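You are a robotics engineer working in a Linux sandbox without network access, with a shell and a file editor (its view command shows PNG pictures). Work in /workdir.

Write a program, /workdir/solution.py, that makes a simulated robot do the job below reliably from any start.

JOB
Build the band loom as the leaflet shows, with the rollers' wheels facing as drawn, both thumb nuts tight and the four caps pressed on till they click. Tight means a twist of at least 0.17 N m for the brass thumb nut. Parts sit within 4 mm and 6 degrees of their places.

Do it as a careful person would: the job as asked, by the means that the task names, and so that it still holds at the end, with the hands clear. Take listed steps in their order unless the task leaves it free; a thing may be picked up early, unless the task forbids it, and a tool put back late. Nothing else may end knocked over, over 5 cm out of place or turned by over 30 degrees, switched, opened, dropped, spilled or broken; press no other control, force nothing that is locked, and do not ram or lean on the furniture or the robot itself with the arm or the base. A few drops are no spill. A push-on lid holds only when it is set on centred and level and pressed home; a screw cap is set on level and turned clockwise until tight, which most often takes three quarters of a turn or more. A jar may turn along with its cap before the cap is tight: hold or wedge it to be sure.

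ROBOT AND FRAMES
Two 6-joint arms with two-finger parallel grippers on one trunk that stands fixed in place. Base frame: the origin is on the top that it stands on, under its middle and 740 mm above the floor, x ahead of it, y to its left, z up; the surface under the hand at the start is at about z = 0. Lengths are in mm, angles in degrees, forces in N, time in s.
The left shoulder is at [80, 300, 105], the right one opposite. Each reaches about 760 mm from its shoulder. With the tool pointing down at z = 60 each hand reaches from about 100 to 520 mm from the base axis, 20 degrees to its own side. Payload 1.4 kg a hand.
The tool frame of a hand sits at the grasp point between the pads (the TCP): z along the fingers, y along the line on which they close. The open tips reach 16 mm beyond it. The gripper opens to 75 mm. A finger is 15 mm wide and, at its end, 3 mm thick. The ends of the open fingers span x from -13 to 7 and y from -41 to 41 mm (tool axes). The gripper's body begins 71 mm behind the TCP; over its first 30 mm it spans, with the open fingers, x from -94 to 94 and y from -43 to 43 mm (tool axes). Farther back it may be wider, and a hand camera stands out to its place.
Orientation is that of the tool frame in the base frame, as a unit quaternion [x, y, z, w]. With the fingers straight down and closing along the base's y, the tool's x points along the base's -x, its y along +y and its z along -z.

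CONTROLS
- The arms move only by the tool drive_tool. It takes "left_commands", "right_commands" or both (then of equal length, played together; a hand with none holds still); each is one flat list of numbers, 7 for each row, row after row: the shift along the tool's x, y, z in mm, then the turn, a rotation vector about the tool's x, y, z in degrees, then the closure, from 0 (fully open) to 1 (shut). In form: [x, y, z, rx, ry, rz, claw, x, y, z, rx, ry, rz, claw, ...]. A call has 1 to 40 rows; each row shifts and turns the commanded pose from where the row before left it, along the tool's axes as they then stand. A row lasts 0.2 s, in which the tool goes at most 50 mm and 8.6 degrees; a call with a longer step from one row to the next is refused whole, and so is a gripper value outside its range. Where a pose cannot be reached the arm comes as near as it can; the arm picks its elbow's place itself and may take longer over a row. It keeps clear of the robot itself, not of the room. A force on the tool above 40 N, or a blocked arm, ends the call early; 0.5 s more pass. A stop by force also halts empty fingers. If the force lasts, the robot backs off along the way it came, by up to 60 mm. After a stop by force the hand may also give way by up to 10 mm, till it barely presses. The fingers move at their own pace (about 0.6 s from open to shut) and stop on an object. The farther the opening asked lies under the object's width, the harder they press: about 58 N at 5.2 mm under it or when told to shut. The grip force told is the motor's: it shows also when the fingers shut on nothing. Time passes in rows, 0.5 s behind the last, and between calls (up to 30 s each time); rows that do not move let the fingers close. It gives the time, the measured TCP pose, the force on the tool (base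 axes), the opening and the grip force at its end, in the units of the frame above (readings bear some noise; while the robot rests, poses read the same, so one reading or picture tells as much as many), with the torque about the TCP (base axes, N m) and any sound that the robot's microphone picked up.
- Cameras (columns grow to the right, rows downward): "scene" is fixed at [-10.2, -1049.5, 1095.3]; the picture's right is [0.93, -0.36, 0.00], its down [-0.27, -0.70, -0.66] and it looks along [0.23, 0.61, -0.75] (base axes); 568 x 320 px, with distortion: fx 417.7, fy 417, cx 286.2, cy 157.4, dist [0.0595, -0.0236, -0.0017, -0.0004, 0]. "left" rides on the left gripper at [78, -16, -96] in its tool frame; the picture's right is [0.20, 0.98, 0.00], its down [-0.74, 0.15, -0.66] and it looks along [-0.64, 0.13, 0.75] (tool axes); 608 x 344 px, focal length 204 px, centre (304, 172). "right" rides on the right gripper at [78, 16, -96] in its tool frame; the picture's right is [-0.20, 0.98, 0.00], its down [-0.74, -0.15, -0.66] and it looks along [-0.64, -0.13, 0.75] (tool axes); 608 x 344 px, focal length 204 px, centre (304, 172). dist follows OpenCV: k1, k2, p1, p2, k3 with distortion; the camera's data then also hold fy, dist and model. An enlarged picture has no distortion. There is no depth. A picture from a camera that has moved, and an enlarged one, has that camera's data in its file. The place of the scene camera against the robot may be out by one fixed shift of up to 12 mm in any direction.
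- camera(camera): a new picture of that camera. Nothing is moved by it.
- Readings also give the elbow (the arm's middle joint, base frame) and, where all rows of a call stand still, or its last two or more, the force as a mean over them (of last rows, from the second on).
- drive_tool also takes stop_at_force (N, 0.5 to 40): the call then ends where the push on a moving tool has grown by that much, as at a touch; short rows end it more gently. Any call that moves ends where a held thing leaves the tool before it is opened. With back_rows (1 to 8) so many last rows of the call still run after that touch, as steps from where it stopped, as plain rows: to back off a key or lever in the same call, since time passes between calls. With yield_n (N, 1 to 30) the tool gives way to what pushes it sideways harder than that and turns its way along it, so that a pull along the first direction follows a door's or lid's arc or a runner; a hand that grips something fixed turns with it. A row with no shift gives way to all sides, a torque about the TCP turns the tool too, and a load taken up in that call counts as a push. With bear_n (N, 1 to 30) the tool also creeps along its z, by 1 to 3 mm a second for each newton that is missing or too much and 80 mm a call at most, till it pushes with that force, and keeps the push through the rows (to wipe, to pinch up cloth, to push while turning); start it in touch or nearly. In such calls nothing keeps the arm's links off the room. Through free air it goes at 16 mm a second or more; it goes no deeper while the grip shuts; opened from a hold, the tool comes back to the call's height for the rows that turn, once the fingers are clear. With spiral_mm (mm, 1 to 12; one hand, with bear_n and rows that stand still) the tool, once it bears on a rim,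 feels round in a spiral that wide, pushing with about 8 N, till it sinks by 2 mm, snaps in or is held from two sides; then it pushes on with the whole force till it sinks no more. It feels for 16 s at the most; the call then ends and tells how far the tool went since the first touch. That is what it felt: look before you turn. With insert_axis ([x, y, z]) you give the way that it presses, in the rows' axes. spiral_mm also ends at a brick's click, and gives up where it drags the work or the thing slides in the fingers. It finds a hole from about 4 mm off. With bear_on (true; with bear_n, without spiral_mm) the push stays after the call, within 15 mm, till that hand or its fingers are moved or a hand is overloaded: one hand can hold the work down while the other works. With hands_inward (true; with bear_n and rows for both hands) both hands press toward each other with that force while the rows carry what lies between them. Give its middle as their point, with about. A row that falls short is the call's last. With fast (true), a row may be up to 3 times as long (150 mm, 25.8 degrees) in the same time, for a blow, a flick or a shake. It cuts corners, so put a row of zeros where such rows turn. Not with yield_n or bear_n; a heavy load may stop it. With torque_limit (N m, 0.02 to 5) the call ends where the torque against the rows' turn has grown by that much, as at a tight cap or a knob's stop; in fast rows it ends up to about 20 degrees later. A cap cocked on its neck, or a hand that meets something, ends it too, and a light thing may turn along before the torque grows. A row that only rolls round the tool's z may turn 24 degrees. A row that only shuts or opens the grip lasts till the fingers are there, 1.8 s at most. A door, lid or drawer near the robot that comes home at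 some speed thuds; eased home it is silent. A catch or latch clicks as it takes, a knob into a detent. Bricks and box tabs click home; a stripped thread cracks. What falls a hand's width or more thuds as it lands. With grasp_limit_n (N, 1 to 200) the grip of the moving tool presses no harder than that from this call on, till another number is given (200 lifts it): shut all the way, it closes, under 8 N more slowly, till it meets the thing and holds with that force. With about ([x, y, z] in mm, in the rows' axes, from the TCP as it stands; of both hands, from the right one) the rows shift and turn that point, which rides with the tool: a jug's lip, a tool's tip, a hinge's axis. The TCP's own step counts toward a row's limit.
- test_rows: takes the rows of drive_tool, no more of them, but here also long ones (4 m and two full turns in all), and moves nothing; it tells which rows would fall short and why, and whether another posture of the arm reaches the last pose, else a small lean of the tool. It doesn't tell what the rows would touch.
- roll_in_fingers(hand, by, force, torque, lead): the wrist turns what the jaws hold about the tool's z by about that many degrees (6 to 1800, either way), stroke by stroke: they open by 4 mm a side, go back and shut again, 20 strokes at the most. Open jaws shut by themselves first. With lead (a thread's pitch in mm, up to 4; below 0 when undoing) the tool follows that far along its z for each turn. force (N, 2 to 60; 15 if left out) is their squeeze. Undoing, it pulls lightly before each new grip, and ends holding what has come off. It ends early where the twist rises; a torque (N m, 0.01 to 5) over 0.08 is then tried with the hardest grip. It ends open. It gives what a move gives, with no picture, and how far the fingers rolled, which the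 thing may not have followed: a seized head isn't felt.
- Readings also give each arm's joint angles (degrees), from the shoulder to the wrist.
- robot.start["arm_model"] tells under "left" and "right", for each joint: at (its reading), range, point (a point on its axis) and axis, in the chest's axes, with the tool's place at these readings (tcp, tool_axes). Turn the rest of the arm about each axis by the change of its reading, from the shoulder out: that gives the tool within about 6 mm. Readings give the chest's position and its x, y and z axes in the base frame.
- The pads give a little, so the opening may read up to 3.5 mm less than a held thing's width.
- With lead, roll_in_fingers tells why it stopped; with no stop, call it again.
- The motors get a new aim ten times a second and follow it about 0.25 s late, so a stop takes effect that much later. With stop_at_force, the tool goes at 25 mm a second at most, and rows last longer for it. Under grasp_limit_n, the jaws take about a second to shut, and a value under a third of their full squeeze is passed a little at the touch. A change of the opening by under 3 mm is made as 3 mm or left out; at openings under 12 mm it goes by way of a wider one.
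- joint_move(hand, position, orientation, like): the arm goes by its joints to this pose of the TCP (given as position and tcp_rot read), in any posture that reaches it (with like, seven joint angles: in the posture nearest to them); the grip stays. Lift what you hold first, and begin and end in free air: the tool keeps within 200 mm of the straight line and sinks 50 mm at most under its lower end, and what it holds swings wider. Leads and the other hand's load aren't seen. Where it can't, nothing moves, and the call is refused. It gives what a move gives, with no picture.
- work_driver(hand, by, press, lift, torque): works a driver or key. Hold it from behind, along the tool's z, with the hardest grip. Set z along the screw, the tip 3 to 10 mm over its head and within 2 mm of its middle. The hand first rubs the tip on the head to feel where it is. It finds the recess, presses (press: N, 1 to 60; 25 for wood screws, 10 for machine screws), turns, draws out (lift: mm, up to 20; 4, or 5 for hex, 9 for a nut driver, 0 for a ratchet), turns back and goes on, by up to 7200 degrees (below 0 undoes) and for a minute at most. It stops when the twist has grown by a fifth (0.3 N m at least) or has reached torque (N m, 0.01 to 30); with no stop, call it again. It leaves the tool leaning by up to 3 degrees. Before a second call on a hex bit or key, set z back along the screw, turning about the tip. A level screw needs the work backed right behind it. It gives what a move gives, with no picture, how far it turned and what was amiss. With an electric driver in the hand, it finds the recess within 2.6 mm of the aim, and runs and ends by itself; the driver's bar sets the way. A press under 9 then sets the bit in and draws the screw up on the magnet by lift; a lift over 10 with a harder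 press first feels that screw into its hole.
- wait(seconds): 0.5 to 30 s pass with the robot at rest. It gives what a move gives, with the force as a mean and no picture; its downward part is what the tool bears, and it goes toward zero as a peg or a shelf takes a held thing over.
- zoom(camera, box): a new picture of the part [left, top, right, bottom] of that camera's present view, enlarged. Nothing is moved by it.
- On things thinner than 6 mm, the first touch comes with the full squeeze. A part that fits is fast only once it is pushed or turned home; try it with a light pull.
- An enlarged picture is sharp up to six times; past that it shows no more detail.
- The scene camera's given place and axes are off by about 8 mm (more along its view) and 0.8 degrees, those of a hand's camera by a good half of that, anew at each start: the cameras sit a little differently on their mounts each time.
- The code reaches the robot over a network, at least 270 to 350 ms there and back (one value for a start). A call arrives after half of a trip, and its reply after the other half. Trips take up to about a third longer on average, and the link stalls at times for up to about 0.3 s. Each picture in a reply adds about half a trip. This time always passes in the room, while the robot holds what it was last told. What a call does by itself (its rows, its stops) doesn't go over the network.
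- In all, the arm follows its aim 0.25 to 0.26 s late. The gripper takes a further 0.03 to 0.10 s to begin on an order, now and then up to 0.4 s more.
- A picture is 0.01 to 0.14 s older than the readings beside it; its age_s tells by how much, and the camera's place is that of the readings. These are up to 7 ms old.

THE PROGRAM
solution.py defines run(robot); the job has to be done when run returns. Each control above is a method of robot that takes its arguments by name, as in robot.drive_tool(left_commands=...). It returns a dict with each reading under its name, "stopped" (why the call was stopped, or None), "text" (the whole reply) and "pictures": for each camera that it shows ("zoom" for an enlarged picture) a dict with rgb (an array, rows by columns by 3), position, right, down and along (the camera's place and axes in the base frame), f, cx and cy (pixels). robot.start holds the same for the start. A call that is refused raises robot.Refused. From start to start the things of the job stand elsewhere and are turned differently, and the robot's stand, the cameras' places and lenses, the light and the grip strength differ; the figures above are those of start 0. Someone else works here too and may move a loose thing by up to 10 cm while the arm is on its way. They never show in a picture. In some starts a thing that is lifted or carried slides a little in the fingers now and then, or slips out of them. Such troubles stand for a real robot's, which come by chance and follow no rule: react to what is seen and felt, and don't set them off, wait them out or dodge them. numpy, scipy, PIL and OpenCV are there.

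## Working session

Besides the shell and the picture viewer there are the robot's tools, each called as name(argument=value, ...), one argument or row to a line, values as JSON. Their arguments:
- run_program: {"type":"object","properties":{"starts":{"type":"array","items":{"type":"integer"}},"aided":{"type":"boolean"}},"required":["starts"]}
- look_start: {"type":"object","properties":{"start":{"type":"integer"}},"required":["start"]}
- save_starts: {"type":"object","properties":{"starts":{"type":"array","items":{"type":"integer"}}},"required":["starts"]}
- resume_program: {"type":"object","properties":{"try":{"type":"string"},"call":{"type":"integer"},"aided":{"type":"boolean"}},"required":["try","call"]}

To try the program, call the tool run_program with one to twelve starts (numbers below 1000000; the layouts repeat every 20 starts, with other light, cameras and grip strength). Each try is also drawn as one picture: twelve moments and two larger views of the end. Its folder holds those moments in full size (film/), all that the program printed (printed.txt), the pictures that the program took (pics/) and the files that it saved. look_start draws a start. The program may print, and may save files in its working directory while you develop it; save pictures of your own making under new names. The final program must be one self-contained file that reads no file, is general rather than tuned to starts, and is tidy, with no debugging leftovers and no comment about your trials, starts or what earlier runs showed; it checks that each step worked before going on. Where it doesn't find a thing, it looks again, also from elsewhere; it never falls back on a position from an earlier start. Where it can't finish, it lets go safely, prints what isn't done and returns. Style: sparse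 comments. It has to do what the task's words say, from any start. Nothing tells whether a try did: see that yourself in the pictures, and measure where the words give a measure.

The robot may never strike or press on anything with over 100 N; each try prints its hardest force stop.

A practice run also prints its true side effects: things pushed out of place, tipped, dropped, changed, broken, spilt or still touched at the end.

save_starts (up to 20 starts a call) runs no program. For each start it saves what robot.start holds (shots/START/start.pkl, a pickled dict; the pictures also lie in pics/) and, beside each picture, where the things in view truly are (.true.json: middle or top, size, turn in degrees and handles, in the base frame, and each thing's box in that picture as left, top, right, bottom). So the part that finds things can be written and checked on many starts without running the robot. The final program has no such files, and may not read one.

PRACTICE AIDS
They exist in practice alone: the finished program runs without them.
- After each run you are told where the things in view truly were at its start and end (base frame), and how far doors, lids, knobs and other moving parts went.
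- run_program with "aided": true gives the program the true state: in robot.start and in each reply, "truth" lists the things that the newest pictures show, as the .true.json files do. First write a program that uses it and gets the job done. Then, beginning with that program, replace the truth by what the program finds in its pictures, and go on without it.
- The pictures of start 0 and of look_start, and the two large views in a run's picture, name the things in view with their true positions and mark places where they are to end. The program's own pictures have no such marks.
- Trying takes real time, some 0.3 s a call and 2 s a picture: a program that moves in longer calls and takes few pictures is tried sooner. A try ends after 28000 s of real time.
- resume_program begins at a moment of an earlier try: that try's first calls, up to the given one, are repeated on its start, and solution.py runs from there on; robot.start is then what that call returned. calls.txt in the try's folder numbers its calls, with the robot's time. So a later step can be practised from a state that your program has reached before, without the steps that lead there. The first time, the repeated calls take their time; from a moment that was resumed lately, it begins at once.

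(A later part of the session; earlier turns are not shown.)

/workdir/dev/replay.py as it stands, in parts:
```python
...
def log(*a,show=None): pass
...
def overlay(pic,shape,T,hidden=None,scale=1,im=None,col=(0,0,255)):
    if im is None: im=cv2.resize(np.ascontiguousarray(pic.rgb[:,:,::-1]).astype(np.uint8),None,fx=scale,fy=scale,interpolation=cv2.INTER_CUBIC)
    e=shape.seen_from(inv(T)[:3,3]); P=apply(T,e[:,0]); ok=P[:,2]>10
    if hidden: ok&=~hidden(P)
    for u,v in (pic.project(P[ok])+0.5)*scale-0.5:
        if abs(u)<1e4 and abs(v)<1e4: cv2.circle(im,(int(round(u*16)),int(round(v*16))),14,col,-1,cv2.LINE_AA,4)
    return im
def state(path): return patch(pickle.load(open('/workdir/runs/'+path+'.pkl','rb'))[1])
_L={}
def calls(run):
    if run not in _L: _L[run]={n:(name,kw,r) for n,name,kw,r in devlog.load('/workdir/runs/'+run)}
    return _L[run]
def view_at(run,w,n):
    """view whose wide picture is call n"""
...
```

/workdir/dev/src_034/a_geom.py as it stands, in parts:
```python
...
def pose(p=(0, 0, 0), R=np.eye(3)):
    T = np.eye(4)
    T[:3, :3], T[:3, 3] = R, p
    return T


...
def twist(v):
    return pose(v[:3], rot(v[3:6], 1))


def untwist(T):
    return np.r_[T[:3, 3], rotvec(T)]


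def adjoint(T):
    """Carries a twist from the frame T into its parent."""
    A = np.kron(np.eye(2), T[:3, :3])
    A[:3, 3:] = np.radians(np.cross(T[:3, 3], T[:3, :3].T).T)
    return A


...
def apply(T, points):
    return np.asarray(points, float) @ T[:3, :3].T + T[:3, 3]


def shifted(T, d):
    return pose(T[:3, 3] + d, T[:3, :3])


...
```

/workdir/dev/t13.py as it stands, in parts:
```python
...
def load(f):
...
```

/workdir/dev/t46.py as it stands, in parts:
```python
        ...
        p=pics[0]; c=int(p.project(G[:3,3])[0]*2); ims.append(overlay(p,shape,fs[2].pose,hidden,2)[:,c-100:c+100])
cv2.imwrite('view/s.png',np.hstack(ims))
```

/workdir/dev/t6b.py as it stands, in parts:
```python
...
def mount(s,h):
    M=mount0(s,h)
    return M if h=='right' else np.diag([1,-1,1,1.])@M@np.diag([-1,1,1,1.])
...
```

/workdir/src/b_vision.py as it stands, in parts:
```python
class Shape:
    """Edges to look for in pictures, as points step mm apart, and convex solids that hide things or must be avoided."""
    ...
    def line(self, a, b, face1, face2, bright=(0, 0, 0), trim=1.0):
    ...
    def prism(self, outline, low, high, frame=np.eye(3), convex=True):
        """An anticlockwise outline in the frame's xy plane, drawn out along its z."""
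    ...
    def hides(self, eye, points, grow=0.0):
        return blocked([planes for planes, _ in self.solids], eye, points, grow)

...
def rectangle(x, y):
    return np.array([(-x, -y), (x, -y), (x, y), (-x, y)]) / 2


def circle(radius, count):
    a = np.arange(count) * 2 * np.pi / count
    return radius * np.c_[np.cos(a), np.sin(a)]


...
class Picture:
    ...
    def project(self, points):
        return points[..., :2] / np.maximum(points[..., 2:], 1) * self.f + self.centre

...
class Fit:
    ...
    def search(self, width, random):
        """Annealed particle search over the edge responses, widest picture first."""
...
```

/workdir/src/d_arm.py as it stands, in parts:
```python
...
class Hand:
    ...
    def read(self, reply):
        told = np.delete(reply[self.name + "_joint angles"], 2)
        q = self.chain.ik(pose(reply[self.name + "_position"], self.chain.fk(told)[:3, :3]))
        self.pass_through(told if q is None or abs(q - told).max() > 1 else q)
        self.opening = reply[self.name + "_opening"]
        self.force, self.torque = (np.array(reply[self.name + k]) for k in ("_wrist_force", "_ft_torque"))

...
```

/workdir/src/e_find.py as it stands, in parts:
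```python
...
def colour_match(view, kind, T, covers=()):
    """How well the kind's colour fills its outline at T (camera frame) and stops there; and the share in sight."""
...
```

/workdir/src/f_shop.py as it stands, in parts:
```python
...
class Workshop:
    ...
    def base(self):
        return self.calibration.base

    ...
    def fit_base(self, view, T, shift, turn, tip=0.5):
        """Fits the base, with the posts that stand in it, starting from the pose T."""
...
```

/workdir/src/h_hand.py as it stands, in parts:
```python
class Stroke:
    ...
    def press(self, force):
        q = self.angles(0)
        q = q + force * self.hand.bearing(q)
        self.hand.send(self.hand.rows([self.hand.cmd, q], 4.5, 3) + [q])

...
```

```bash
cd /workdir && cat > /tmp/t.py <<'EOF'
exec(open('/workdir/dev/replay.py').read())
np.set_printoptions(precision=1,suppress=True,linewidth=220)
def show(run,ns,ck):
    L=calls(run); w=state(run+'/c%d'%ck); h=w.right
    for n in ns:
        h.read(L[n-1][2]) if 'right_opening' in L[n-1][2] else h.read(L[n-3][2]); T0=h.tool; q0=h.q; k=n
        out=[]
        while L[k][0]=='drive_tool' and k<n+9:
            h.read(L[k][2]); out.append((h.force[2],h.tool,h.torque.copy(),h.force.copy(),'snap' in L[k][2]['text'])); k+=1
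            if len(out)>1 and out[-1][0]<out[-2][0]-6 or out[-1][4]: break
        f,T,tq,F,c=max(out,key=lambda v:v[0]+99*v[4]); B=w.base[:3,:3]
        print(run,n,'q',q0.round(),'d',B.T@(T-T0)[:3,3],B.T@np.degrees(Rotation.from_matrix(T[:3,:3]@T0[:3,:3].T).as_rotvec()),'F',B.T@F,'tq',(B.T@tq).round(2).tolist(),c,'z',round(T[2,3],1))
import re
for run in ('034_start8','035_start38','035_start39'):
    lines=[l.split() for l in open('runs/%s/log.txt'%run)]
    ns=[int(w[0]) for w in lines if w[1:3]==['press','11']]; ck=[int(w[0]) for w in lines if w[1:3]==['DONE','cap']][-1]
    show(run,ns,ck); _L.clear()
EOF
python3 /tmp/t.py
```

```text
034_start8 824 q [ 45.   8.  98.  64.  76. -46.] d [ 2.8 -1.4 -4.5] [-0.4 -0.8 -0.1] F [ 0.3 -0.5 11.2] tq [0.05, -0.17, 0.06] True z 109.1
034_start8 863 q [ 62.   1. 105.  67.  83. -30.] d [ 0.9 -1.  -4.3] [-0.1 -0.7 -0.2] F [-0.1 -0.3 22.5] tq [0.04, -0.06, 0.01] False z 110.9
034_start8 876 q [ 63.   2. 103.  69.  85. -29.] d [ 1.9  0.3 -5.6] [-0.6 -1.7  0.6] F [ 1.6 -1.4 14.1] tq [0.06, -0.06, -0.01] True z 110.6
034_start8 917 q [-18.  -7. 114.  75.  88.  69.] d [ 0.9 -0.5 -2.2] [-0.4 -0.3 -0.3] F [ 1.  -0.7 15.4] tq [0.07, 0.08, -0.05] True z 107.4
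034_start8 960 q [-18. -31. 128.  81.  98.  69.] d [ 0.5 -0.7 -2. ] [-1.   0.4 -0.1] F [-1.7  1.4 21.4] tq [0.01, 0.01, -0.08] False z 110.3
034_start8 972 q [-18. -31. 129.  81.  97.  68.] d [-0.5 -0.2 -3.5] [-1.2  0.3  0.1] F [ 0.4 -2.2 24. ] tq [0.05, 0.06, 0.01] False z 109.4
034_start8 985 q [-18. -30. 128.  81.  97.  69.] d [-0.8 -1.1 -3.4] [-0.7 -0.3 -0. ] F [-1.4 -1.5 25.6] tq [0.11, 0.02, -0.07] False z 109.0
034_start8 999 q [-20. -30. 127.  81.  96.  67.] d [-2.3 -1.5 -6. ] [-0.7  0.2  0.1] F [ 1.5 -0.4 31. ] tq [0.13, 0.13, -0.02] False z 110.6
034_start8 1014 q [-20. -30. 127.  82.  97.  67.] d [-0.5 -1.  -3.3] [-0.6 -0.3  0. ] F [ 1.7  0.1 36.6] tq [0.18, -0.36, -0.03] False z 114.9
034_start8 1034 q [-18. -30. 127.  82.  97.  69.] d [ 1.  -2.2 -6.9] [-1.3  1.   0.1] F [ 1.8  0.3 34.5] tq [0.03, 0.1, -0.03] False z 110.4
034_start8 1050 q [-19. -30. 128.  81.  97.  68.] d [-0.7 -1.  -3.6] [-0.9  0.5  0.1] F [ 2.1 -1.3 32.1] tq [0.16, 0.21, 0.01] False z 110.3
034_start8 1066 q [-19. -30. 127.  82.  97.  68.] d [-1.5 -1.6 -7. ] [-0.6  0.5 -0.1] F [ 1.7 -0.1 32.4] tq [0.11, 0.12, -0.01] False z 110.0
034_start8 1082 q [-18. -31. 128.  81.  97.  68.] d [-0.6 -0.6 -4.2] [-1.7  0.7  0.1] F [ 0.8  0.5 30.1] tq [0.14, 0.06, -0.02] False z 110.2
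034_start8 1098 q [-19. -31. 128.  81.  97.  68.] d [-1.7 -1.1 -6.4] [-1.3  0.3  0.1] F [ 1.1 -0.6 31.3] tq [0.09, 0.09, -0.05] False z 110.1
034_start8 1114 q [-16. -31. 128.  81.  98.  71.] d [ 0.4 -1.1 -4.3] [-1.4  1.5  0.6] F [ 0.6  0.4 31.9] tq [0.12, 0.05, -0.06] False z 110.1
034_start8 1130 q [-17. -30. 128.  81.  98.  70.] d [-0.6 -1.8 -4.2] [-0.9  0.3  0.6] F [ 0.3 -0.7 32.8] tq [0.1, 0.07, -0.09] False z 110.2
034_start8 1152 q [-17. -32. 127.  82.  99.  71.] d [-0.2 -1.  -3.8] [-2.   0.2  0.7] F [-0.3  0.1 38.6] tq [0.11, -0.41, -0.05] False z 115.0
034_start8 1169 q [-17. -30. 127.  82.  98.  70.] d [-0.1 -1.3 -4.2] [-0.6  0.6  0.3] F [-0.4 -0.6 32.9] tq [0.13, 0.1, -0.04] False z 110.6
035_start38 1331 q [-45. -18.  98.  72.  90.  -0.] d [ 0.1 -0.1 -0. ] [ 0.   0.  -0.1] F [-0.5  0.7  0.3] tq [-0.01, 0.02, -0.03] True z 226.3
035_start38 1372 q [ 59.  38.  55.  73.  81. -33.] d [ 0.8 -1.5 -6.1] [-0.7 -1.3  0.1] F [ 2.7 -1.4 15. ] tq [0.04, -0.22, 0.03] True z 106.4
035_start38 1436 q [ 21.  15.  89.  71.  74. -72.] d [ 1.7 -0.9 -1.9] [-0.2 -0.5  0.1] F [ 0.6  1.2 14.5] tq [0.04, -0.14, -0.05] True z 109.8
035_start38 1513 q [ 31.  -1. 108.  70.  81. -61.] d [-1.1 -0.7 -2.3] [-0.8 -0.9  0.4] F [ 0.2 -0.2 22.4] tq [0.08, -0.04, 0.05] False z 106.5
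035_start38 1538 q [ 31.  -0. 107.  70.  81. -61.] d [ 0.9 -1.1 -5. ] [-0.8 -0.6 -0.1] F [ 0.   0.  23.1] tq [0.07, -0.05, 0.03] False z 104.0
035_start38 1554 q [ 31.   0. 106.  71.  81. -61.] d [ 2.7 -2.6 -8.3] [-1.  -0.8  0.1] F [-1.4  0.6 26.5] tq [0.15, -0.09, 0.04] False z 103.4
035_start38 1588 q [ 31.  -1. 108.  70.  81. -61.] d [ 1.7 -1.8 -5.4] [-1.2 -0.6  0. ] F [-1.   0.6 28.9] tq [0.12, -0.13, -0.01] False z 103.3
035_start38 1619 q [ 30.  -1. 108.  70.  80. -61.] d [ 1.7 -2.  -6.7] [-1.4 -1.   0.3] F [-1.9 -1.  30.4] tq [0.17, -0.13, 0.06] True z 102.0
035_start39 861 q [-45. -18.  98.  72.  91.   0.] d [ 0.1 -0.   0.4] [ 0.1 -0.1 -0. ] F [-0.8  0.8 -0.8] tq [-0.06, 0.0, -0.03] True z 232.7
035_start39 902 q [ 47.  18.  86.  74.  83. -44.] d [ 0.1 -0.1 -1.7] [-0.3 -0.2  0.7] F [ 0.7 -2.3 21.4] tq [0.17, -0.02, 0.04] False z 109.7
035_start39 914 q [ 47.  18.  85.  75.  83. -44.] d [ 1.6 -0.9 -3.3] [-0.4 -0.4  0.1] F [-2.2 -0.2 25.3] tq [0.19, -0.06, 0.04] False z 108.2
035_start39 927 q [ 47.  18.  85.  75.  82. -44.] d [ 3.8 -1.7 -8.5] [-0.5 -1.1  0.1] F [-0.7  0.7 27. ] tq [0.16, 0.01, 0.02] False z 106.6
035_start39 942 q [ 47.  17.  86.  74.  82. -44.] d [ 1.3 -1.1 -5.6] [-0.2 -0.6  0.1] F [ 0.1 -0.8 30.5] tq [0.13, 0.5, 0.02] False z 109.2
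035_start39 958 q [ 47.  17.  87.  74.  83. -45.] d [ 2.1 -0.3 -8. ] [-0.5 -1.4 -0.5] F [-1.4  0.6 32. ] tq [0.18, -0.04, 0.08] True z 103.5
035_start39 1005 q [ -4.  14.  90.  79. 105.  84.] d [-0.2 -0.  -2. ] [-0.2  0.4 -0.4] F [ 0.5 -0.2 16.6] tq [0.18, 0.21, -0.02] True z 109.7
035_start39 1089 q [-16.  -4. 111.  77.  90.  73.] d [ 1.6 -0.4 -1.7] [-0.2  0.2 -0.2] F [ 0.3 -2.  18.4] tq [0.17, -0.02, -0.02] True z 108.1
```

```bash
cd /workdir && cat > /tmp/t.py <<'EOF'
exec(open('/workdir/dev/replay.py').read())
import re
np.set_printoptions(precision=1,suppress=True,linewidth=220)
R=[]
for d in sorted(glob.glob('runs/03[45]_start*')):
    run=d[5:]; L=calls(run)
    lines=[l for l in open(d+'/log.txt')]
    ck=[int(l.split()[0]) for l in lines if 'DONE cap' in l][-1]; w=state(run+'/c%d'%ck); B=w.base[:3,:3]
    for l in lines:
        s=l.split()
        if len(s)<2: continue
        if s[1]=='plan': g=re.search(r"\('(\w).*, (\d+), (\d+)\)",l); g=g and (g[1],int(g[2]),int(g[3]))
        if s[1]=='off': off=np.array(re.search(r'\[(.*)\]',l)[1].split(),float); n0=int(s[0])
        if s[1]=='press' and s[2]!='8' and g[2]==22:
            h=w.hands[g[0]=='r']; h.read(L[n0-2][2]); T0=h.tool; h.read(L[int(s[0])][2]); T=h.tool
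            dr=B.T@np.degrees(Rotation.from_matrix(T[:3,:3]@T0[:3,:3].T).as_rotvec()); dp=B.T@(T-T0)[:3,3]
            R.append((run,int(s[0]),int(s[2]),s[-1]=='True',off,dp,dr,B.T@h.force,B.T@h.torque,h.q.copy(),g))
    _L.clear()
pickle.dump(R,open('/tmp/press.pkl','wb'))
EOF
python3 /tmp/t.py; cat > /tmp/t2.py <<'EOF'
import pickle,numpy as np
np.set_printoptions(precision=2,suppress=True,linewidth=220)
R=pickle.load(open('/tmp/press.pkl','rb'))
for name,sel in (('click',[r for r in R if r[3]]),('fail>=23',[r for r in R if not r[3] and r[2]>=23])):
    print(name,len(sel))
    for lab,f in (('off',lambda r:r[4]),('dp',lambda r:r[5]),('dr',lambda r:r[6]),('F',lambda r:r[7]),('tq',lambda r:r[8])):
        v=np.array([f(r) for r in sel]); print('  ',lab,v.mean(0),v.std(0))
import collections
c=collections.defaultdict(list)
for r in R:
    if r[3]: c[r[0]].append(round(r[7][2]))
print(dict(c))
EOF
python3 /tmp/t2.py
```

```text
Traceback (most recent call last):
  File "/tmp/t.py", line 15, in <module>
    h=w.hands[g[0]=='r']; h.read(L[n0-2][2]); T0=h.tool; h.read(L[int(s[0])][2]); T=h.tool
                          ~~~~~~^^^^^^^^^^^^
  File "built", line 741, in read
KeyError: 'right_joint angles'
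Traceback (most recent call last):
  File "/tmp/t2.py", line 3, in <module>
    R=pickle.load(open('/tmp/press.pkl','rb'))
                  ~~~~^^^^^^^^^^^^^^^^^^^^^^^
FileNotFoundError: [Errno 2] No such file or directory: '/tmp/press.pkl'
```

```bash
cd /workdir && sed -i 's/h.read(L\[n0-2\]\[2\]); T0/h.read([L[k][2] for k in range(n0,n0-6,-1) if L[k][0]=="drive_tool"][0]); T0/' /tmp/t.py && python3 /tmp/t.py; python3 /tmp/t2.py
```

```text
click 91
   off [-0.15 -0.03  2.39 -0.26 -0.03 -0.07] [0.85 0.31 1.68 0.49 0.39 0.27]
   dp [ 0.34 -0.61 -3.87] [1.24 0.79 1.82]
   dr [-0.6  -0.22  0.03] [0.35 0.7  0.2 ]
   F [ 0.03 -0.71 15.95] [1.32 1.31 3.73]
   tq [ 0.06 -0.06  0.  ] [0.1  0.17 0.04]
fail>=23 107
   off [-0.13 -0.02  2.9  -0.6   0.09 -0.11] [1.4  0.32 1.6  0.47 0.51 0.29]
   dp [ 0.18 -1.06 -4.26] [1.19 0.75 1.61]
   dr [-0.83  0.05  0.11] [0.46 0.59 0.26]
   F [ 0.09 -0.32 25.47] [1.16 1.09 4.17]
   tq [ 0.09 -0.   -0.01] [0.07 0.15 0.04]
{'034_start0': [16, 15, 17], '034_start10': [15, 12, 18], '034_start11': [16, 19, 16, 13], '034_start13': [17, 15, 13], '034_start14': [8, 18, 16, 17], '034_start16': [14, 19, 15, 11], '034_start23': [15, 18, 16, 19], '034_start4': [18, 9, 14, 16], '034_start5': [16, 17, 17, 12], '034_start6': [15, 16, 15, 17], '034_start8': [11, 14, 15], '034_start9': [15, 18, 17, 14], '035_start21': [9, 15, 16, 17], '035_start22': [19, 9, 15, 14], '035_start24': [11, 17, 24, 17], '035_start26': [15, 16, 16], '035_start27': [16, 23, 14, 15], '035_start31': [17, 17, 19, 23], '035_start32': [14, 15, 11, 18], '035_start35': [16, 15, 14, 16], '035_start36': [18, 15, 18, 16], '035_start38': [10, 15, 14, 30], '035_start39': [19, 32, 17, 18], '035_start43': [22, 13, 17, 9]}
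```

```bash
cd /workdir && cat > dev/t50.py <<'EOF'
"""in-hand datasets: t50.py kind runs -> /tmp/ih_kind.pkl; truth = pose of the first aimed view"""
exec(open('/workdir/dev/replay.py').read())
import re,copy
kind=sys.argv[1]; data=[]
for d in sorted(glob.glob('/workdir/runs/'+sys.argv[2]+'_start*')):
    run=d.split('/')[-1]; lines=[l for l in open(d+'/log.txt') if len(l.split())>1]; W=[l.split() for l in lines]
    for done in [int(w[0]) for w in W if w[1:3]==['DONE',kind]][-1:]:
        p0=[int(w[0]) for w in W if w[1:3]==['plan',kind] and int(w[0])<done][-1]
        offs=[(int(w[0]),np.array(re.search(r'\[(.*)\]',l)[1].split(),float)) for w,l in zip(W,lines) if w[1]=='off' and p0<int(w[0])<done]
        loads=[int(w[0]) for w in W if w[1]=='load' and p0<int(w[0])<done]
        w=state(run+'/c%d'%done); part=w.step.part
        goal=part.goal; part.goal=None; part.lost=True
        n,off=offs[0] if len(sys.argv)<4 else offs[-1]; v=view_at(run,w,n); h=v.hand; h.load=part; h.in_tool=inv(h.tool)@w.base@goal@twist(off)
        bf=w.fit_base(v,w.base,4,1.2); G=bf.pose@goal@twist(off if len(sys.argv)<4 else np.zeros(6)); h.load=None
        vs=[]
        for m in loads[:5]:
            x=view_at(run,w,m); lv=dict(offs).get(m); 
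            for p in x.pictures: p.rgb=p.rgb.astype('u1')
            vs.append((m,np.inf if lv is None or m==offs[0][0] else lv[2]-17.4,x,h.q.copy(),h.opening))
        w.outlooks={}; w.views=[]
        data.append((run,w,h,part,G,vs))
    _L.clear()
pickle.dump(data,open('/tmp/ih_%s.pkl'%kind,'wb')); print(len(data))
EOF
python3 dev/t50.py card '03[45]' && ls -la /tmp/ih_card.pkl
cat > dev/t51.py <<'EOF'
exec(open('/workdir/dev/replay.py').read())
np.set_printoptions(precision=2,suppress=True,linewidth=220)
kind=sys.argv[1]; data=pickle.load(open('/tmp/ih_%s.pkl'%kind,'rb'))
for run,w,h,part,G,vs in data:
    out=[]
    for m,level,v,q,op in vs[:4]:
        v=copy_=types.SimpleNamespace(**v.__dict__) if 0 else v
        for p in v.pictures: p.rgb=p.rgb.astype('f')
        out.append(np.array([colour_match(v,part.kind,G@pose(-d*Z))[0] for d in (-5,0,5,10,25)]))
        for p in v.pictures: p.rgb=p.rgb.astype('u1')
    print(run,*out)
EOF
python3 dev/t51.py card
```

```text
24
-rw-r--r-- 1 agent agent 149259637 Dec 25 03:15 /tmp/ih_card.pkl
034_start0 [0.91 0.92 0.9  0.84 0.68] [0.86 0.88 0.88 0.84 0.66] [0.9  0.91 0.89 0.84 0.66] [0.9  0.92 0.9  0.84 0.66]
034_start10 [0.9  0.91 0.9  0.85 0.74] [0.89 0.91 0.9  0.85 0.69] [0.87 0.87 0.84 0.81 0.67] [0.87 0.86 0.83 0.8  0.66]
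034_start11 [0.83 0.87 0.85 0.83 0.73] [0.85 0.88 0.85 0.83 0.62] [0.82 0.84 0.83 0.8  0.62] [0.85 0.88 0.86 0.84 0.61]
034_start13 [0.85 0.89 0.88 0.86 0.72] [0.87 0.9  0.88 0.86 0.66] [0.87 0.9  0.88 0.86 0.68] [0.86 0.86 0.84 0.82 0.65]
034_start14 [0.85 0.88 0.88 0.86 0.76] [0.86 0.89 0.89 0.87 0.7 ] [0.87 0.89 0.88 0.86 0.72] [0.87 0.9  0.9  0.88 0.73]
034_start16 [0.93 0.94 0.9  0.85 0.67] [0.91 0.92 0.89 0.83 0.62] [0.91 0.93 0.91 0.85 0.64] [0.87 0.86 0.84 0.79 0.59]
034_start23 [0.83 0.85 0.84 0.82 0.74] [0.79 0.81 0.81 0.81 0.73] [0.79 0.83 0.83 0.81 0.74] [0.71 0.7  0.69 0.66 0.57]
034_start4 [0.86 0.89 0.87 0.84 0.71] [0.81 0.83 0.82 0.8  0.68] [0.82 0.83 0.81 0.79 0.68] [0.78 0.78 0.76 0.74 0.63]
034_start5 [0.87 0.89 0.9  0.88 0.7 ] [0.86 0.88 0.89 0.87 0.68] [0.88 0.9  0.9  0.88 0.71] [0.86 0.88 0.88 0.86 0.72]
034_start6 [0.89 0.91 0.85 0.82 0.68] [0.88 0.9  0.87 0.85 0.67] [0.89 0.91 0.88 0.85 0.7 ] [0.88 0.9  0.86 0.84 0.66]
034_start8 [0.79 0.81 0.82 0.84 0.72] [0.78 0.81 0.82 0.83 0.71] [0.8  0.81 0.82 0.82 0.73] [0.78 0.81 0.82 0.81 0.72]
034_start9 [0.81 0.86 0.82 0.81 0.81] [0.82 0.84 0.81 0.8  0.69] [0.79 0.81 0.77 0.77 0.66] [0.83 0.88 0.85 0.84 0.69]
035_start21 [0.84 0.86 0.86 0.84 0.76] [0.84 0.85 0.85 0.83 0.72] [0.71 0.7  0.69 0.67 0.57] [0.83 0.83 0.82 0.8  0.69]
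035_start22 [0.82 0.85 0.84 0.83 0.8 ] [0.81 0.83 0.83 0.82 0.73] [0.74 0.75 0.74 0.73 0.66] [0.8  0.82 0.81 0.8  0.71]
035_start24 [0.86 0.89 0.88 0.85 0.7 ] [0.82 0.85 0.85 0.83 0.68] [0.73 0.71 0.69 0.66 0.52] [0.81 0.8  0.78 0.76 0.62]
035_start26 [0.84 0.88 0.83 0.82 0.73] [0.84 0.88 0.83 0.85 0.68] [0.86 0.88 0.84 0.84 0.67] [0.85 0.88 0.85 0.85 0.64]
035_start27 [0.79 0.85 0.87 0.86 0.74] [0.79 0.85 0.87 0.85 0.71] [0.74 0.73 0.72 0.7  0.56] [0.79 0.8  0.8  0.78 0.64]
035_start31 [0.86 0.89 0.85 0.83 0.73] [0.86 0.89 0.85 0.83 0.66] [0.81 0.82 0.78 0.76 0.61] [0.76 0.76 0.72 0.7  0.55]
035_start32 [0.86 0.89 0.86 0.83 0.73] [0.85 0.88 0.86 0.83 0.66] [0.83 0.84 0.82 0.8  0.63] [0.85 0.88 0.86 0.83 0.62]
035_start35 [0.88 0.9  0.9  0.87 0.66] [0.85 0.87 0.86 0.82 0.65] [0.85 0.86 0.85 0.81 0.64] [0.78 0.78 0.77 0.73 0.55]
035_start36 [0.8  0.81 0.81 0.81 0.75] [0.78 0.78 0.78 0.77 0.69] [0.6  0.59 0.58 0.57 0.5 ] [0.47 0.45 0.44 0.42 0.35]
035_start38 [0.86 0.9  0.87 0.86 0.71] [0.83 0.87 0.86 0.84 0.65] [0.85 0.86 0.85 0.82 0.66] [0.7  0.68 0.66 0.62 0.42]
035_start39 [0.88 0.89 0.87 0.83 0.73] [0.86 0.88 0.87 0.84 0.71] [0.86 0.88 0.87 0.83 0.71] [0.86 0.89 0.87 0.85 0.72]
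035_start43 [0.86 0.88 0.86 0.83 0.7 ] [0.8  0.82 0.83 0.81 0.68] [0.77 0.76 0.75 0.72 0.59] [0.84 0.84 0.82 0.79 0.66]
```

```bash
cd /workdir && cat > dev/t52.py <<'EOF'
exec(open('/workdir/dev/replay.py').read())
np.set_printoptions(precision=2,suppress=True,linewidth=220)
kind=sys.argv[1]; data=pickle.load(open('/tmp/ih_%s.pkl'%kind,'rb'))
def pack(least,thread):
    corner = np.array([(29, 24.5), (27.7, 27.7), (24.5, 29)])
    s=Shape(2.5, 0.1, least).prism(np.concatenate([corner @ rot(Z, -90 * k)[:2, :2] for k in range(4)]), -6, 6, ALONG_Y)
    s.least=thread
    for out in (X,Z,-X,-Z) if thread else ():
        s.line(29.2*out-6*Y,29.2*out+6*Y,out,out)
    return s
def sight(view,T0,shape,level,rule,down,slide):
    hand=view.hand; hidden=lambda P: view.gripper.hides(hand.mount[:3,3],apply(hand.mount,P),1.5)
    def fit_from(slack, drop=0, turn=0):
        T = shifted(pose(R=rot(Y, turn)) @ T0, drop*down)
        spread = adjoint(inv(T)) @ np.diag([2.5 * slack, 0.5, 2.5 * slack, 0.7, 3 * slack, 0.7])
        return Fit(view.pictures, shape, inv(hand.mount) @ T, spread, hidden)
    fit, wide = fit_from(0.6 if level > -4 else 0.15), fit_from(2.5)
    margin = 0.03 + 3 / max(fit.count, 15)
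    ok=lambda o: rule!='c' and rule!='qc' or o.count>0.7*fit.count
    fit = wide if wide.score > fit.score + margin and ok(wide) else fit
    if level > 15 and rule[0]=='q':
        slid = max(wide, *(fit_from(0.8, drop) for drop in (4, 8, 12)), key=lambda fit: fit.quality)
        fit = slid if slid.quality > fit.quality + 0.012 and slid.count > max(25, 0.7 * fit.count) else fit
    for drop, turn in itertools.product(np.arange(0, 1.4 * slide, 9), (0, -15, 15)):
        if fit.score < 0.9:
            slid = fit_from(2, drop, turn)
            fit = slid if slid.score > max(fit.score + margin, 0.8) and slid.count > 15 and ok(slid) else fit
    return fit
if __name__=='__main__':
  for spec in sys.argv[2:]:
    least,thread,rule=spec.split(','); shape=pack(int(least),int(thread)); res=[]; sc=[]
    for run,w,h,part,G,vs in data:
        for m,level,v,q,op in vs:
            for p in v.pictures: p.rgb=p.rgb.astype('f')
        rng=np.random.default_rng(1); G0=h.mount@G; down=-G0[:3,2]*(1,0,1); row=[]
        for slide in (0,6):
            T=twist(rng.normal(size=6)*(1,0.2,1,0,1,0))@shifted(G0,-slide*down); worst=0
            for m,level,v,q,op in vs[:4]:
                if level<-2: break
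                f=sight(v,T,shape,level,rule,down,25); T=h.mount@f.pose; e=untwist(inv(G0)@T); foot=apply(inv(G0)@T,-29*Z)+29*Z
                if slide==0: sc.append(f.score)
            row.append(foot)
        res.append(row)
        for m,level,v,q,op in vs:
            for p in v.pictures: p.rgb=p.rgb.astype('u1')
    r=np.array(res); print(spec,'score',np.percentile(sc,(5,50)),'x>1.5',(abs(r[...,0])>1.5).sum(0),'z>3',(abs(r[...,2])>3).sum(0),'z>7',(abs(r[...,2])>7).sum(0),'std',r.std(0).round(1).tolist(),flush=True)
EOF
(timeout 560 python3 dev/t52.py card 1,0,s 1,0,q 1,3,s 1,3,q > /tmp/a.txt & timeout 560 python3 dev/t52.py card 8,0,q 1,6,s 1,6,q 4,6,q > /tmp/b.txt; wait); cat /tmp/a.txt /tmp/b.txt
```

```text
1,0,s score [0.88 0.94] x>1.5 [1 3] z>3 [0 3] z>7 [0 0] std [[0.6, 0.2, 0.4], [1.1, 0.2, 1.0]]
1,0,q score [0.88 0.95] x>1.5 [3 3] z>3 [0 1] z>7 [0 0] std [[0.8, 0.2, 0.7], [0.7, 0.2, 0.9]]
1,3,s score [0.9  0.95] x>1.5 [2 4] z>3 [0 1] z>7 [0 0] std [[0.9, 0.2, 0.8], [1.1, 0.2, 1.0]]
1,3,q score [0.9  0.95] x>1.5 [3 4] z>3 [2 2] z>7 [0 0] std [[0.9, 0.2, 1.4], [0.9, 0.2, 1.6]]
8,0,q score [0.87 0.94] x>1.5 [4 5] z>3 [2 1] z>7 [0 0] std [[1.5, 0.2, 1.4], [1.5, 0.3, 1.0]]
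1,6,s score [0.91 0.95] x>1.5 [2 3] z>3 [0 1] z>7 [0 0] std [[0.8, 0.1, 0.8], [1.2, 0.3, 1.1]]
1,6,q score [0.91 0.95] x>1.5 [3 3] z>3 [1 4] z>7 [0 0] std [[0.8, 0.2, 1.3], [0.9, 0.2, 1.7]]
4,6,q score [0.91 0.95] x>1.5 [3 3] z>3 [1 4] z>7 [0 0] std [[0.8, 0.2, 1.3], [0.9, 0.2, 1.7]]
```

```bash
cd /workdir && cat > /tmp/t.py <<'EOF'
exec(open('/workdir/dev/t52.py').read().split("if __name__")[0].replace('sys.argv[1]',"'card'"))
def pack2(thread):
    corner = np.array([(29, 24.5), (28.66,26.22), (27.68, 27.68), (26.22,28.66), (24.5, 29)])
    s=Shape(2.5, 0.1).prism(np.concatenate([corner @ rot(Z, -90 * k)[:2, :2] for k in range(4)]), -6, 6, ALONG_Y)
    for at in rectangle(49,49): s.rod(4.5,-6,6,ALONG_Y,at,(False,False))
    s.solids=s.solids[:1]; s.least=thread
    for out in (X,Z,-X,-Z) if thread else (): s.line(29.2*out-6*Y,29.2*out+6*Y,out,out)
    return s
S=pack2(5); ims=[]
for i in (0,3,9,13,17,23):
    run,w,h,part,G,vs=data[i]; m,level,v,q,op=vs[1]
    for p in v.pictures: p.rgb=p.rgb.astype('f')
    f=sight(v,h.mount@G,S,level,'s',-(h.mount@G)[:3,2]*(1,0,1),0); p=v.pictures[0]
    im=overlay(p,S,f.pose,f.hidden,3); c=(p.project(f.pose[:3,3])*3).astype(int); x0=max(0,c[0]-200); y0=int(np.clip(c[1]-330,0,344*3-640))
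    ims.append(np.ascontiguousarray(im[y0:y0+640,x0:x0+400])); print(run,f.score,untwist(inv(G)@f.pose))
cv2.imwrite('view/s.png',np.vstack([np.hstack(ims[:3]),np.hstack(ims[3:])]))
EOF
python3 /tmp/t.py
```

```text
034_start0 0.9672131147540983 [-0.17 -0.06  0.18  0.08  0.02  0.01]
034_start13 0.9846153846153847 [ 0.33 -0.06  0.05  0.01  0.92 -0.02]
034_start6 0.9696969696969697 [-0.01  0.02 -0.16 -0.03 -0.79 -0.05]
035_start22 1.0 [-0.51  0.08 -0.07 -0.04  0.47  0.05]
035_start31 1.0 [ 0.23  0.   -0.17  0.07 -0.11  0.02]
035_start43 0.9642857142857143 [-0.19  0.02  0.1  -0.03 -0.1   0.17]
```

View /workdir/view/s.png

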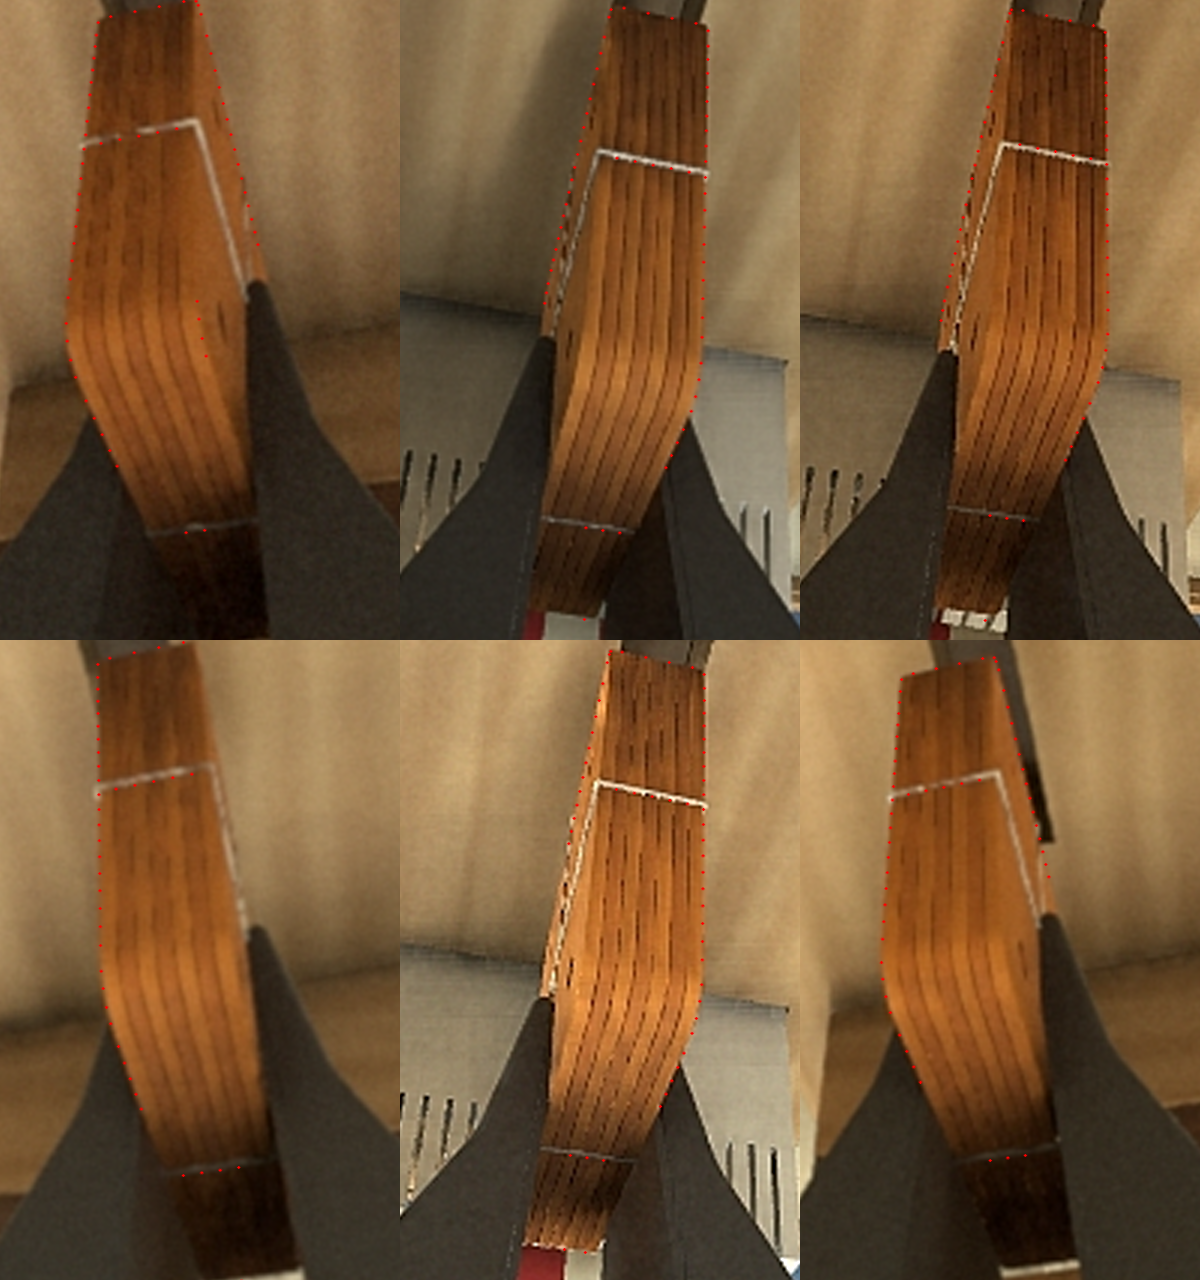

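```bash
cd /workdir && python3 - <<'EOF'
s=open('/workdir/dev/t52.py').read()
a=s.index('def pack('); b=s.index('def sight(')
s=s[:a]+'''def pack(mode,thread):
    corner = 24.5+4.5*circle(1,16)[:5]
    s=Shape(2.5, 0.1).prism(np.concatenate([corner @ rot(Z, -90 * k)[:2, :2] for k in range(4)]), -6, 6, ALONG_Y)
    for at in rectangle(49,49): s.rod(4.5,-6,6,ALONG_Y,at,(False,False))
    s.solids=s.solids[:1]; s.least=thread
    for out in (X,Z,-X,-Z) if thread else ():
        side=np.cross(out,Y)
        if mode==0: s.line(29.2*out-6*Y,29.2*out+6*Y,out,out)
        for k in (1,-1) if mode else ():
            s.line(29.2*out-6*Y+0.35*k*side,29.2*out+6*Y+0.35*k*side,out,out,-k*side)
    if mode==2:
        for face,(along,side),k in itertools.product((Y,-Y),((X,Z),(Z,X)),(1,-1)):
            s.line(6.2*face-29*along+0.35*k*side,6.2*face+29*along+0.35*k*side,face,face,-k*side)
    return s
'''+s[b:]
s=s.replace("for slide in (0,6):","for slide in (0,6,15):")
open('/workdir/dev/t52.py','w').write(s)
EOF
(timeout 560 python3 dev/t52.py card 0,5,s 0,5,q 0,0,s 2,4,s > /tmp/a.txt & timeout 560 python3 dev/t52.py card 1,4,s 1,4,q 1,7,s 2,4,q > /tmp/b.txt; wait); cat /tmp/a.txt /tmp/b.txt
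```

```text
0,5,s score [0.96 1.  ] x>1.5 [3 2 3] z>3 [0 1 2] z>7 [0 0 0] std [[0.9, 0.2, 0.8], [0.9, 0.2, 1.0], [0.9, 0.2, 1.2]]
0,5,q score [0.97 1.  ] x>1.5 [3 3 4] z>3 [0 1 2] z>7 [0 0 0] std [[0.9, 0.2, 1.1], [1.2, 0.3, 1.2], [1.0, 0.2, 1.4]]
0,0,s score [0.96 1.  ] x>1.5 [1 5 3] z>3 [0 3 4] z>7 [0 0 0] std [[0.7, 0.2, 0.6], [1.4, 0.3, 0.9], [1.3, 0.3, 1.4]]
2,4,s score [0.95 1.  ] x>1.5 [3 3 3] z>3 [1 1 2] z>7 [0 0 0] std [[0.9, 0.2, 1.2], [0.8, 0.2, 1.4], [0.9, 0.2, 1.5]]
1,4,s score [0.95 1.  ] x>1.5 [3 3 3] z>3 [1 1 2] z>7 [0 0 0] std [[0.9, 0.2, 1.2], [0.8, 0.2, 1.4], [0.9, 0.2, 1.5]]
1,4,q score [0.97 1.  ] x>1.5 [4 4 4] z>3 [3 3 3] z>7 [0 0 0] std [[1.0, 0.2, 1.6], [1.0, 0.2, 1.6], [1.0, 0.2, 1.6]]
1,7,s score [0.97 1.  ] x>1.5 [4 5 4] z>3 [2 2 2] z>7 [0 0 0] std [[1.0, 0.2, 1.5], [0.9, 0.2, 1.6], [1.0, 0.2, 1.6]]
2,4,q score [0.97 1.  ] x>1.5 [4 4 4] z>3 [3 3 3] z>7 [0 0 0] std [[1.0, 0.2, 1.6], [1.0, 0.2, 1.6], [1.0, 0.2, 1.6]]
```

```bash
cd /workdir && cp /tmp/ih_card.pkl /tmp/ih_card_first.pkl && python3 dev/t50.py card '03[45]' last && sed -i "s/    r=np.array(res); print(spec/    r=np.array(res); good=[d[0] not in ('035_start22','035_start43') for d in data]; print('  spread',np.ptp(r,axis=1)[:,[0,2]].max(1).round(1)); r=r[good]; print('  x',r[:,0,0].round(1)); print('  z',r[:,0,2].round(1)); print(spec/" dev/t52.py && (timeout 560 python3 dev/t52.py card 0,5,s 1,4,s > /tmp/a.txt & timeout 560 python3 dev/t52.py card 1,4,q 0,5,q > /tmp/b.txt; wait); cat /tmp/a.txt /tmp/b.txt
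```

```text
24
  spread [ 1.6  2.   2.   0.2  1.7  0.3  2.4  2.1  0.9  0.6  3.5  1.6  2.2 28.1  2.1  1.7  2.5  0.4  0.2  2.4  2.5  2.4  1.9 17.3]
  x [ 0.2  0.6 -0.6 -0.1  0.2  0.4  0.2 -1.  -0.2 -0.2  1.4 -0.   0.1  1.2  0.1 -0.  -0.2  0.2 -2.9 -0.3  0.4  0.9]
  z [-0.3 -0.4 -0.4 -0.3 -0.2  0.1 -0.5 -0.3  1.2 -0.5  0.4 -0.4  2.3 -0.1 -0.3 -0.5  0.1 -0.5 -0.6  1.8 -0.9 -0.3]
0,5,s score [0.86 1.  ] x>1.5 [1 2 2] z>3 [0 3 2] z>7 [0 0 0] std [[0.8, 0.2, 0.8], [1.1, 0.2, 1.3], [1.2, 0.3, 1.3]]
  spread [ 0.7  1.2  0.2  0.1  0.9  0.1  1.   0.2  0.7  0.1  0.1  0.   0.8 25.6  0.1  0.   1.5  0.   0.1  0.2  0.1  0.6  2.3 22.6]
  x [-0.1  0.3 -0.3  0.3  0.5  0.6 -0.  -0.7  0.4  0.1  1.2  0.6  0.6  1.4 -0.1  0.3  0.1  0.6 -3.  -0.7  0.   0.6]
  z [-0.5 -0.7 -0.6 -0.6 -0.5 -0.1 -0.6 -0.5 -0.7 -0.7  0.5 -0.7  3.7 -0.3 -0.2 -0.7 -0.1 -0.7 -0.5  0.4 -0.6 -0.5]
1,4,s score [0.77 1.  ] x>1.5 [1 2 1] z>3 [1 1 1] z>7 [0 0 0] std [[0.8, 0.3, 0.9], [0.9, 0.3, 1.1], [0.9, 0.2, 1.1]]
  spread [ 0.   0.1  0.1  0.   0.2  0.1  0.1  0.2  0.2  0.1  0.2  0.   0.1 23.3  0.1  0.   0.1  0.   0.   0.2  0.1  0.1  0.3 23.5]
  x [-0.1  0.3 -0.3  0.3  0.5  0.6 -0.1 -0.7  0.4  0.1  1.2  0.6  0.8  1.4 -0.1  0.3  0.1  0.6 -3.  -0.7  0.   0.6]
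  z [-0.5 -0.7 -0.6 -0.6 -0.5 -0.1 -0.7 -0.5 -0.7 -0.7  0.5 -0.7  4.4 -0.3 -0.2 -0.7 -0.1 -0.7 -0.5  0.3 -0.6 -0.5]
1,4,q score [0.77 1.  ] x>1.5 [1 1 1] z>3 [1 1 1] z>7 [0 0 0] std [[0.9, 0.3, 1.1], [0.9, 0.3, 1.1], [0.9, 0.2, 1.1]]
  spread [ 0.   0.4  0.5  0.2  1.7  0.9  0.2  0.1  1.6  0.6  1.7  0.4  0.9 28.1  0.1  0.1  0.1  0.6  0.2  2.4  0.2  0.8  0.2 33.8]
  x [ 0.2  0.6 -0.6 -0.1  0.2  0.3  0.2 -1.  -0.2 -0.2  3.7 -0.   0.8  1.2  0.1 -0.  -0.2  0.2 -2.9 -0.3  0.4  0.9]
  z [-0.3 -0.4 -0.4 -0.3 -0.2  0.8 -0.3 -0.3  1.2 -0.5  3.2 -0.4  3.7 -0.1 -0.3 -0.5  0.1 -0.5 -0.6  1.8 -0.9 -0.3]
0,5,q score [0.86 1.  ] x>1.5 [2 2 2] z>3 [2 2 2] z>7 [0 0 0] std [[1.1, 0.3, 1.2], [0.9, 0.2, 1.4], [1.2, 0.3, 1.4]]
```

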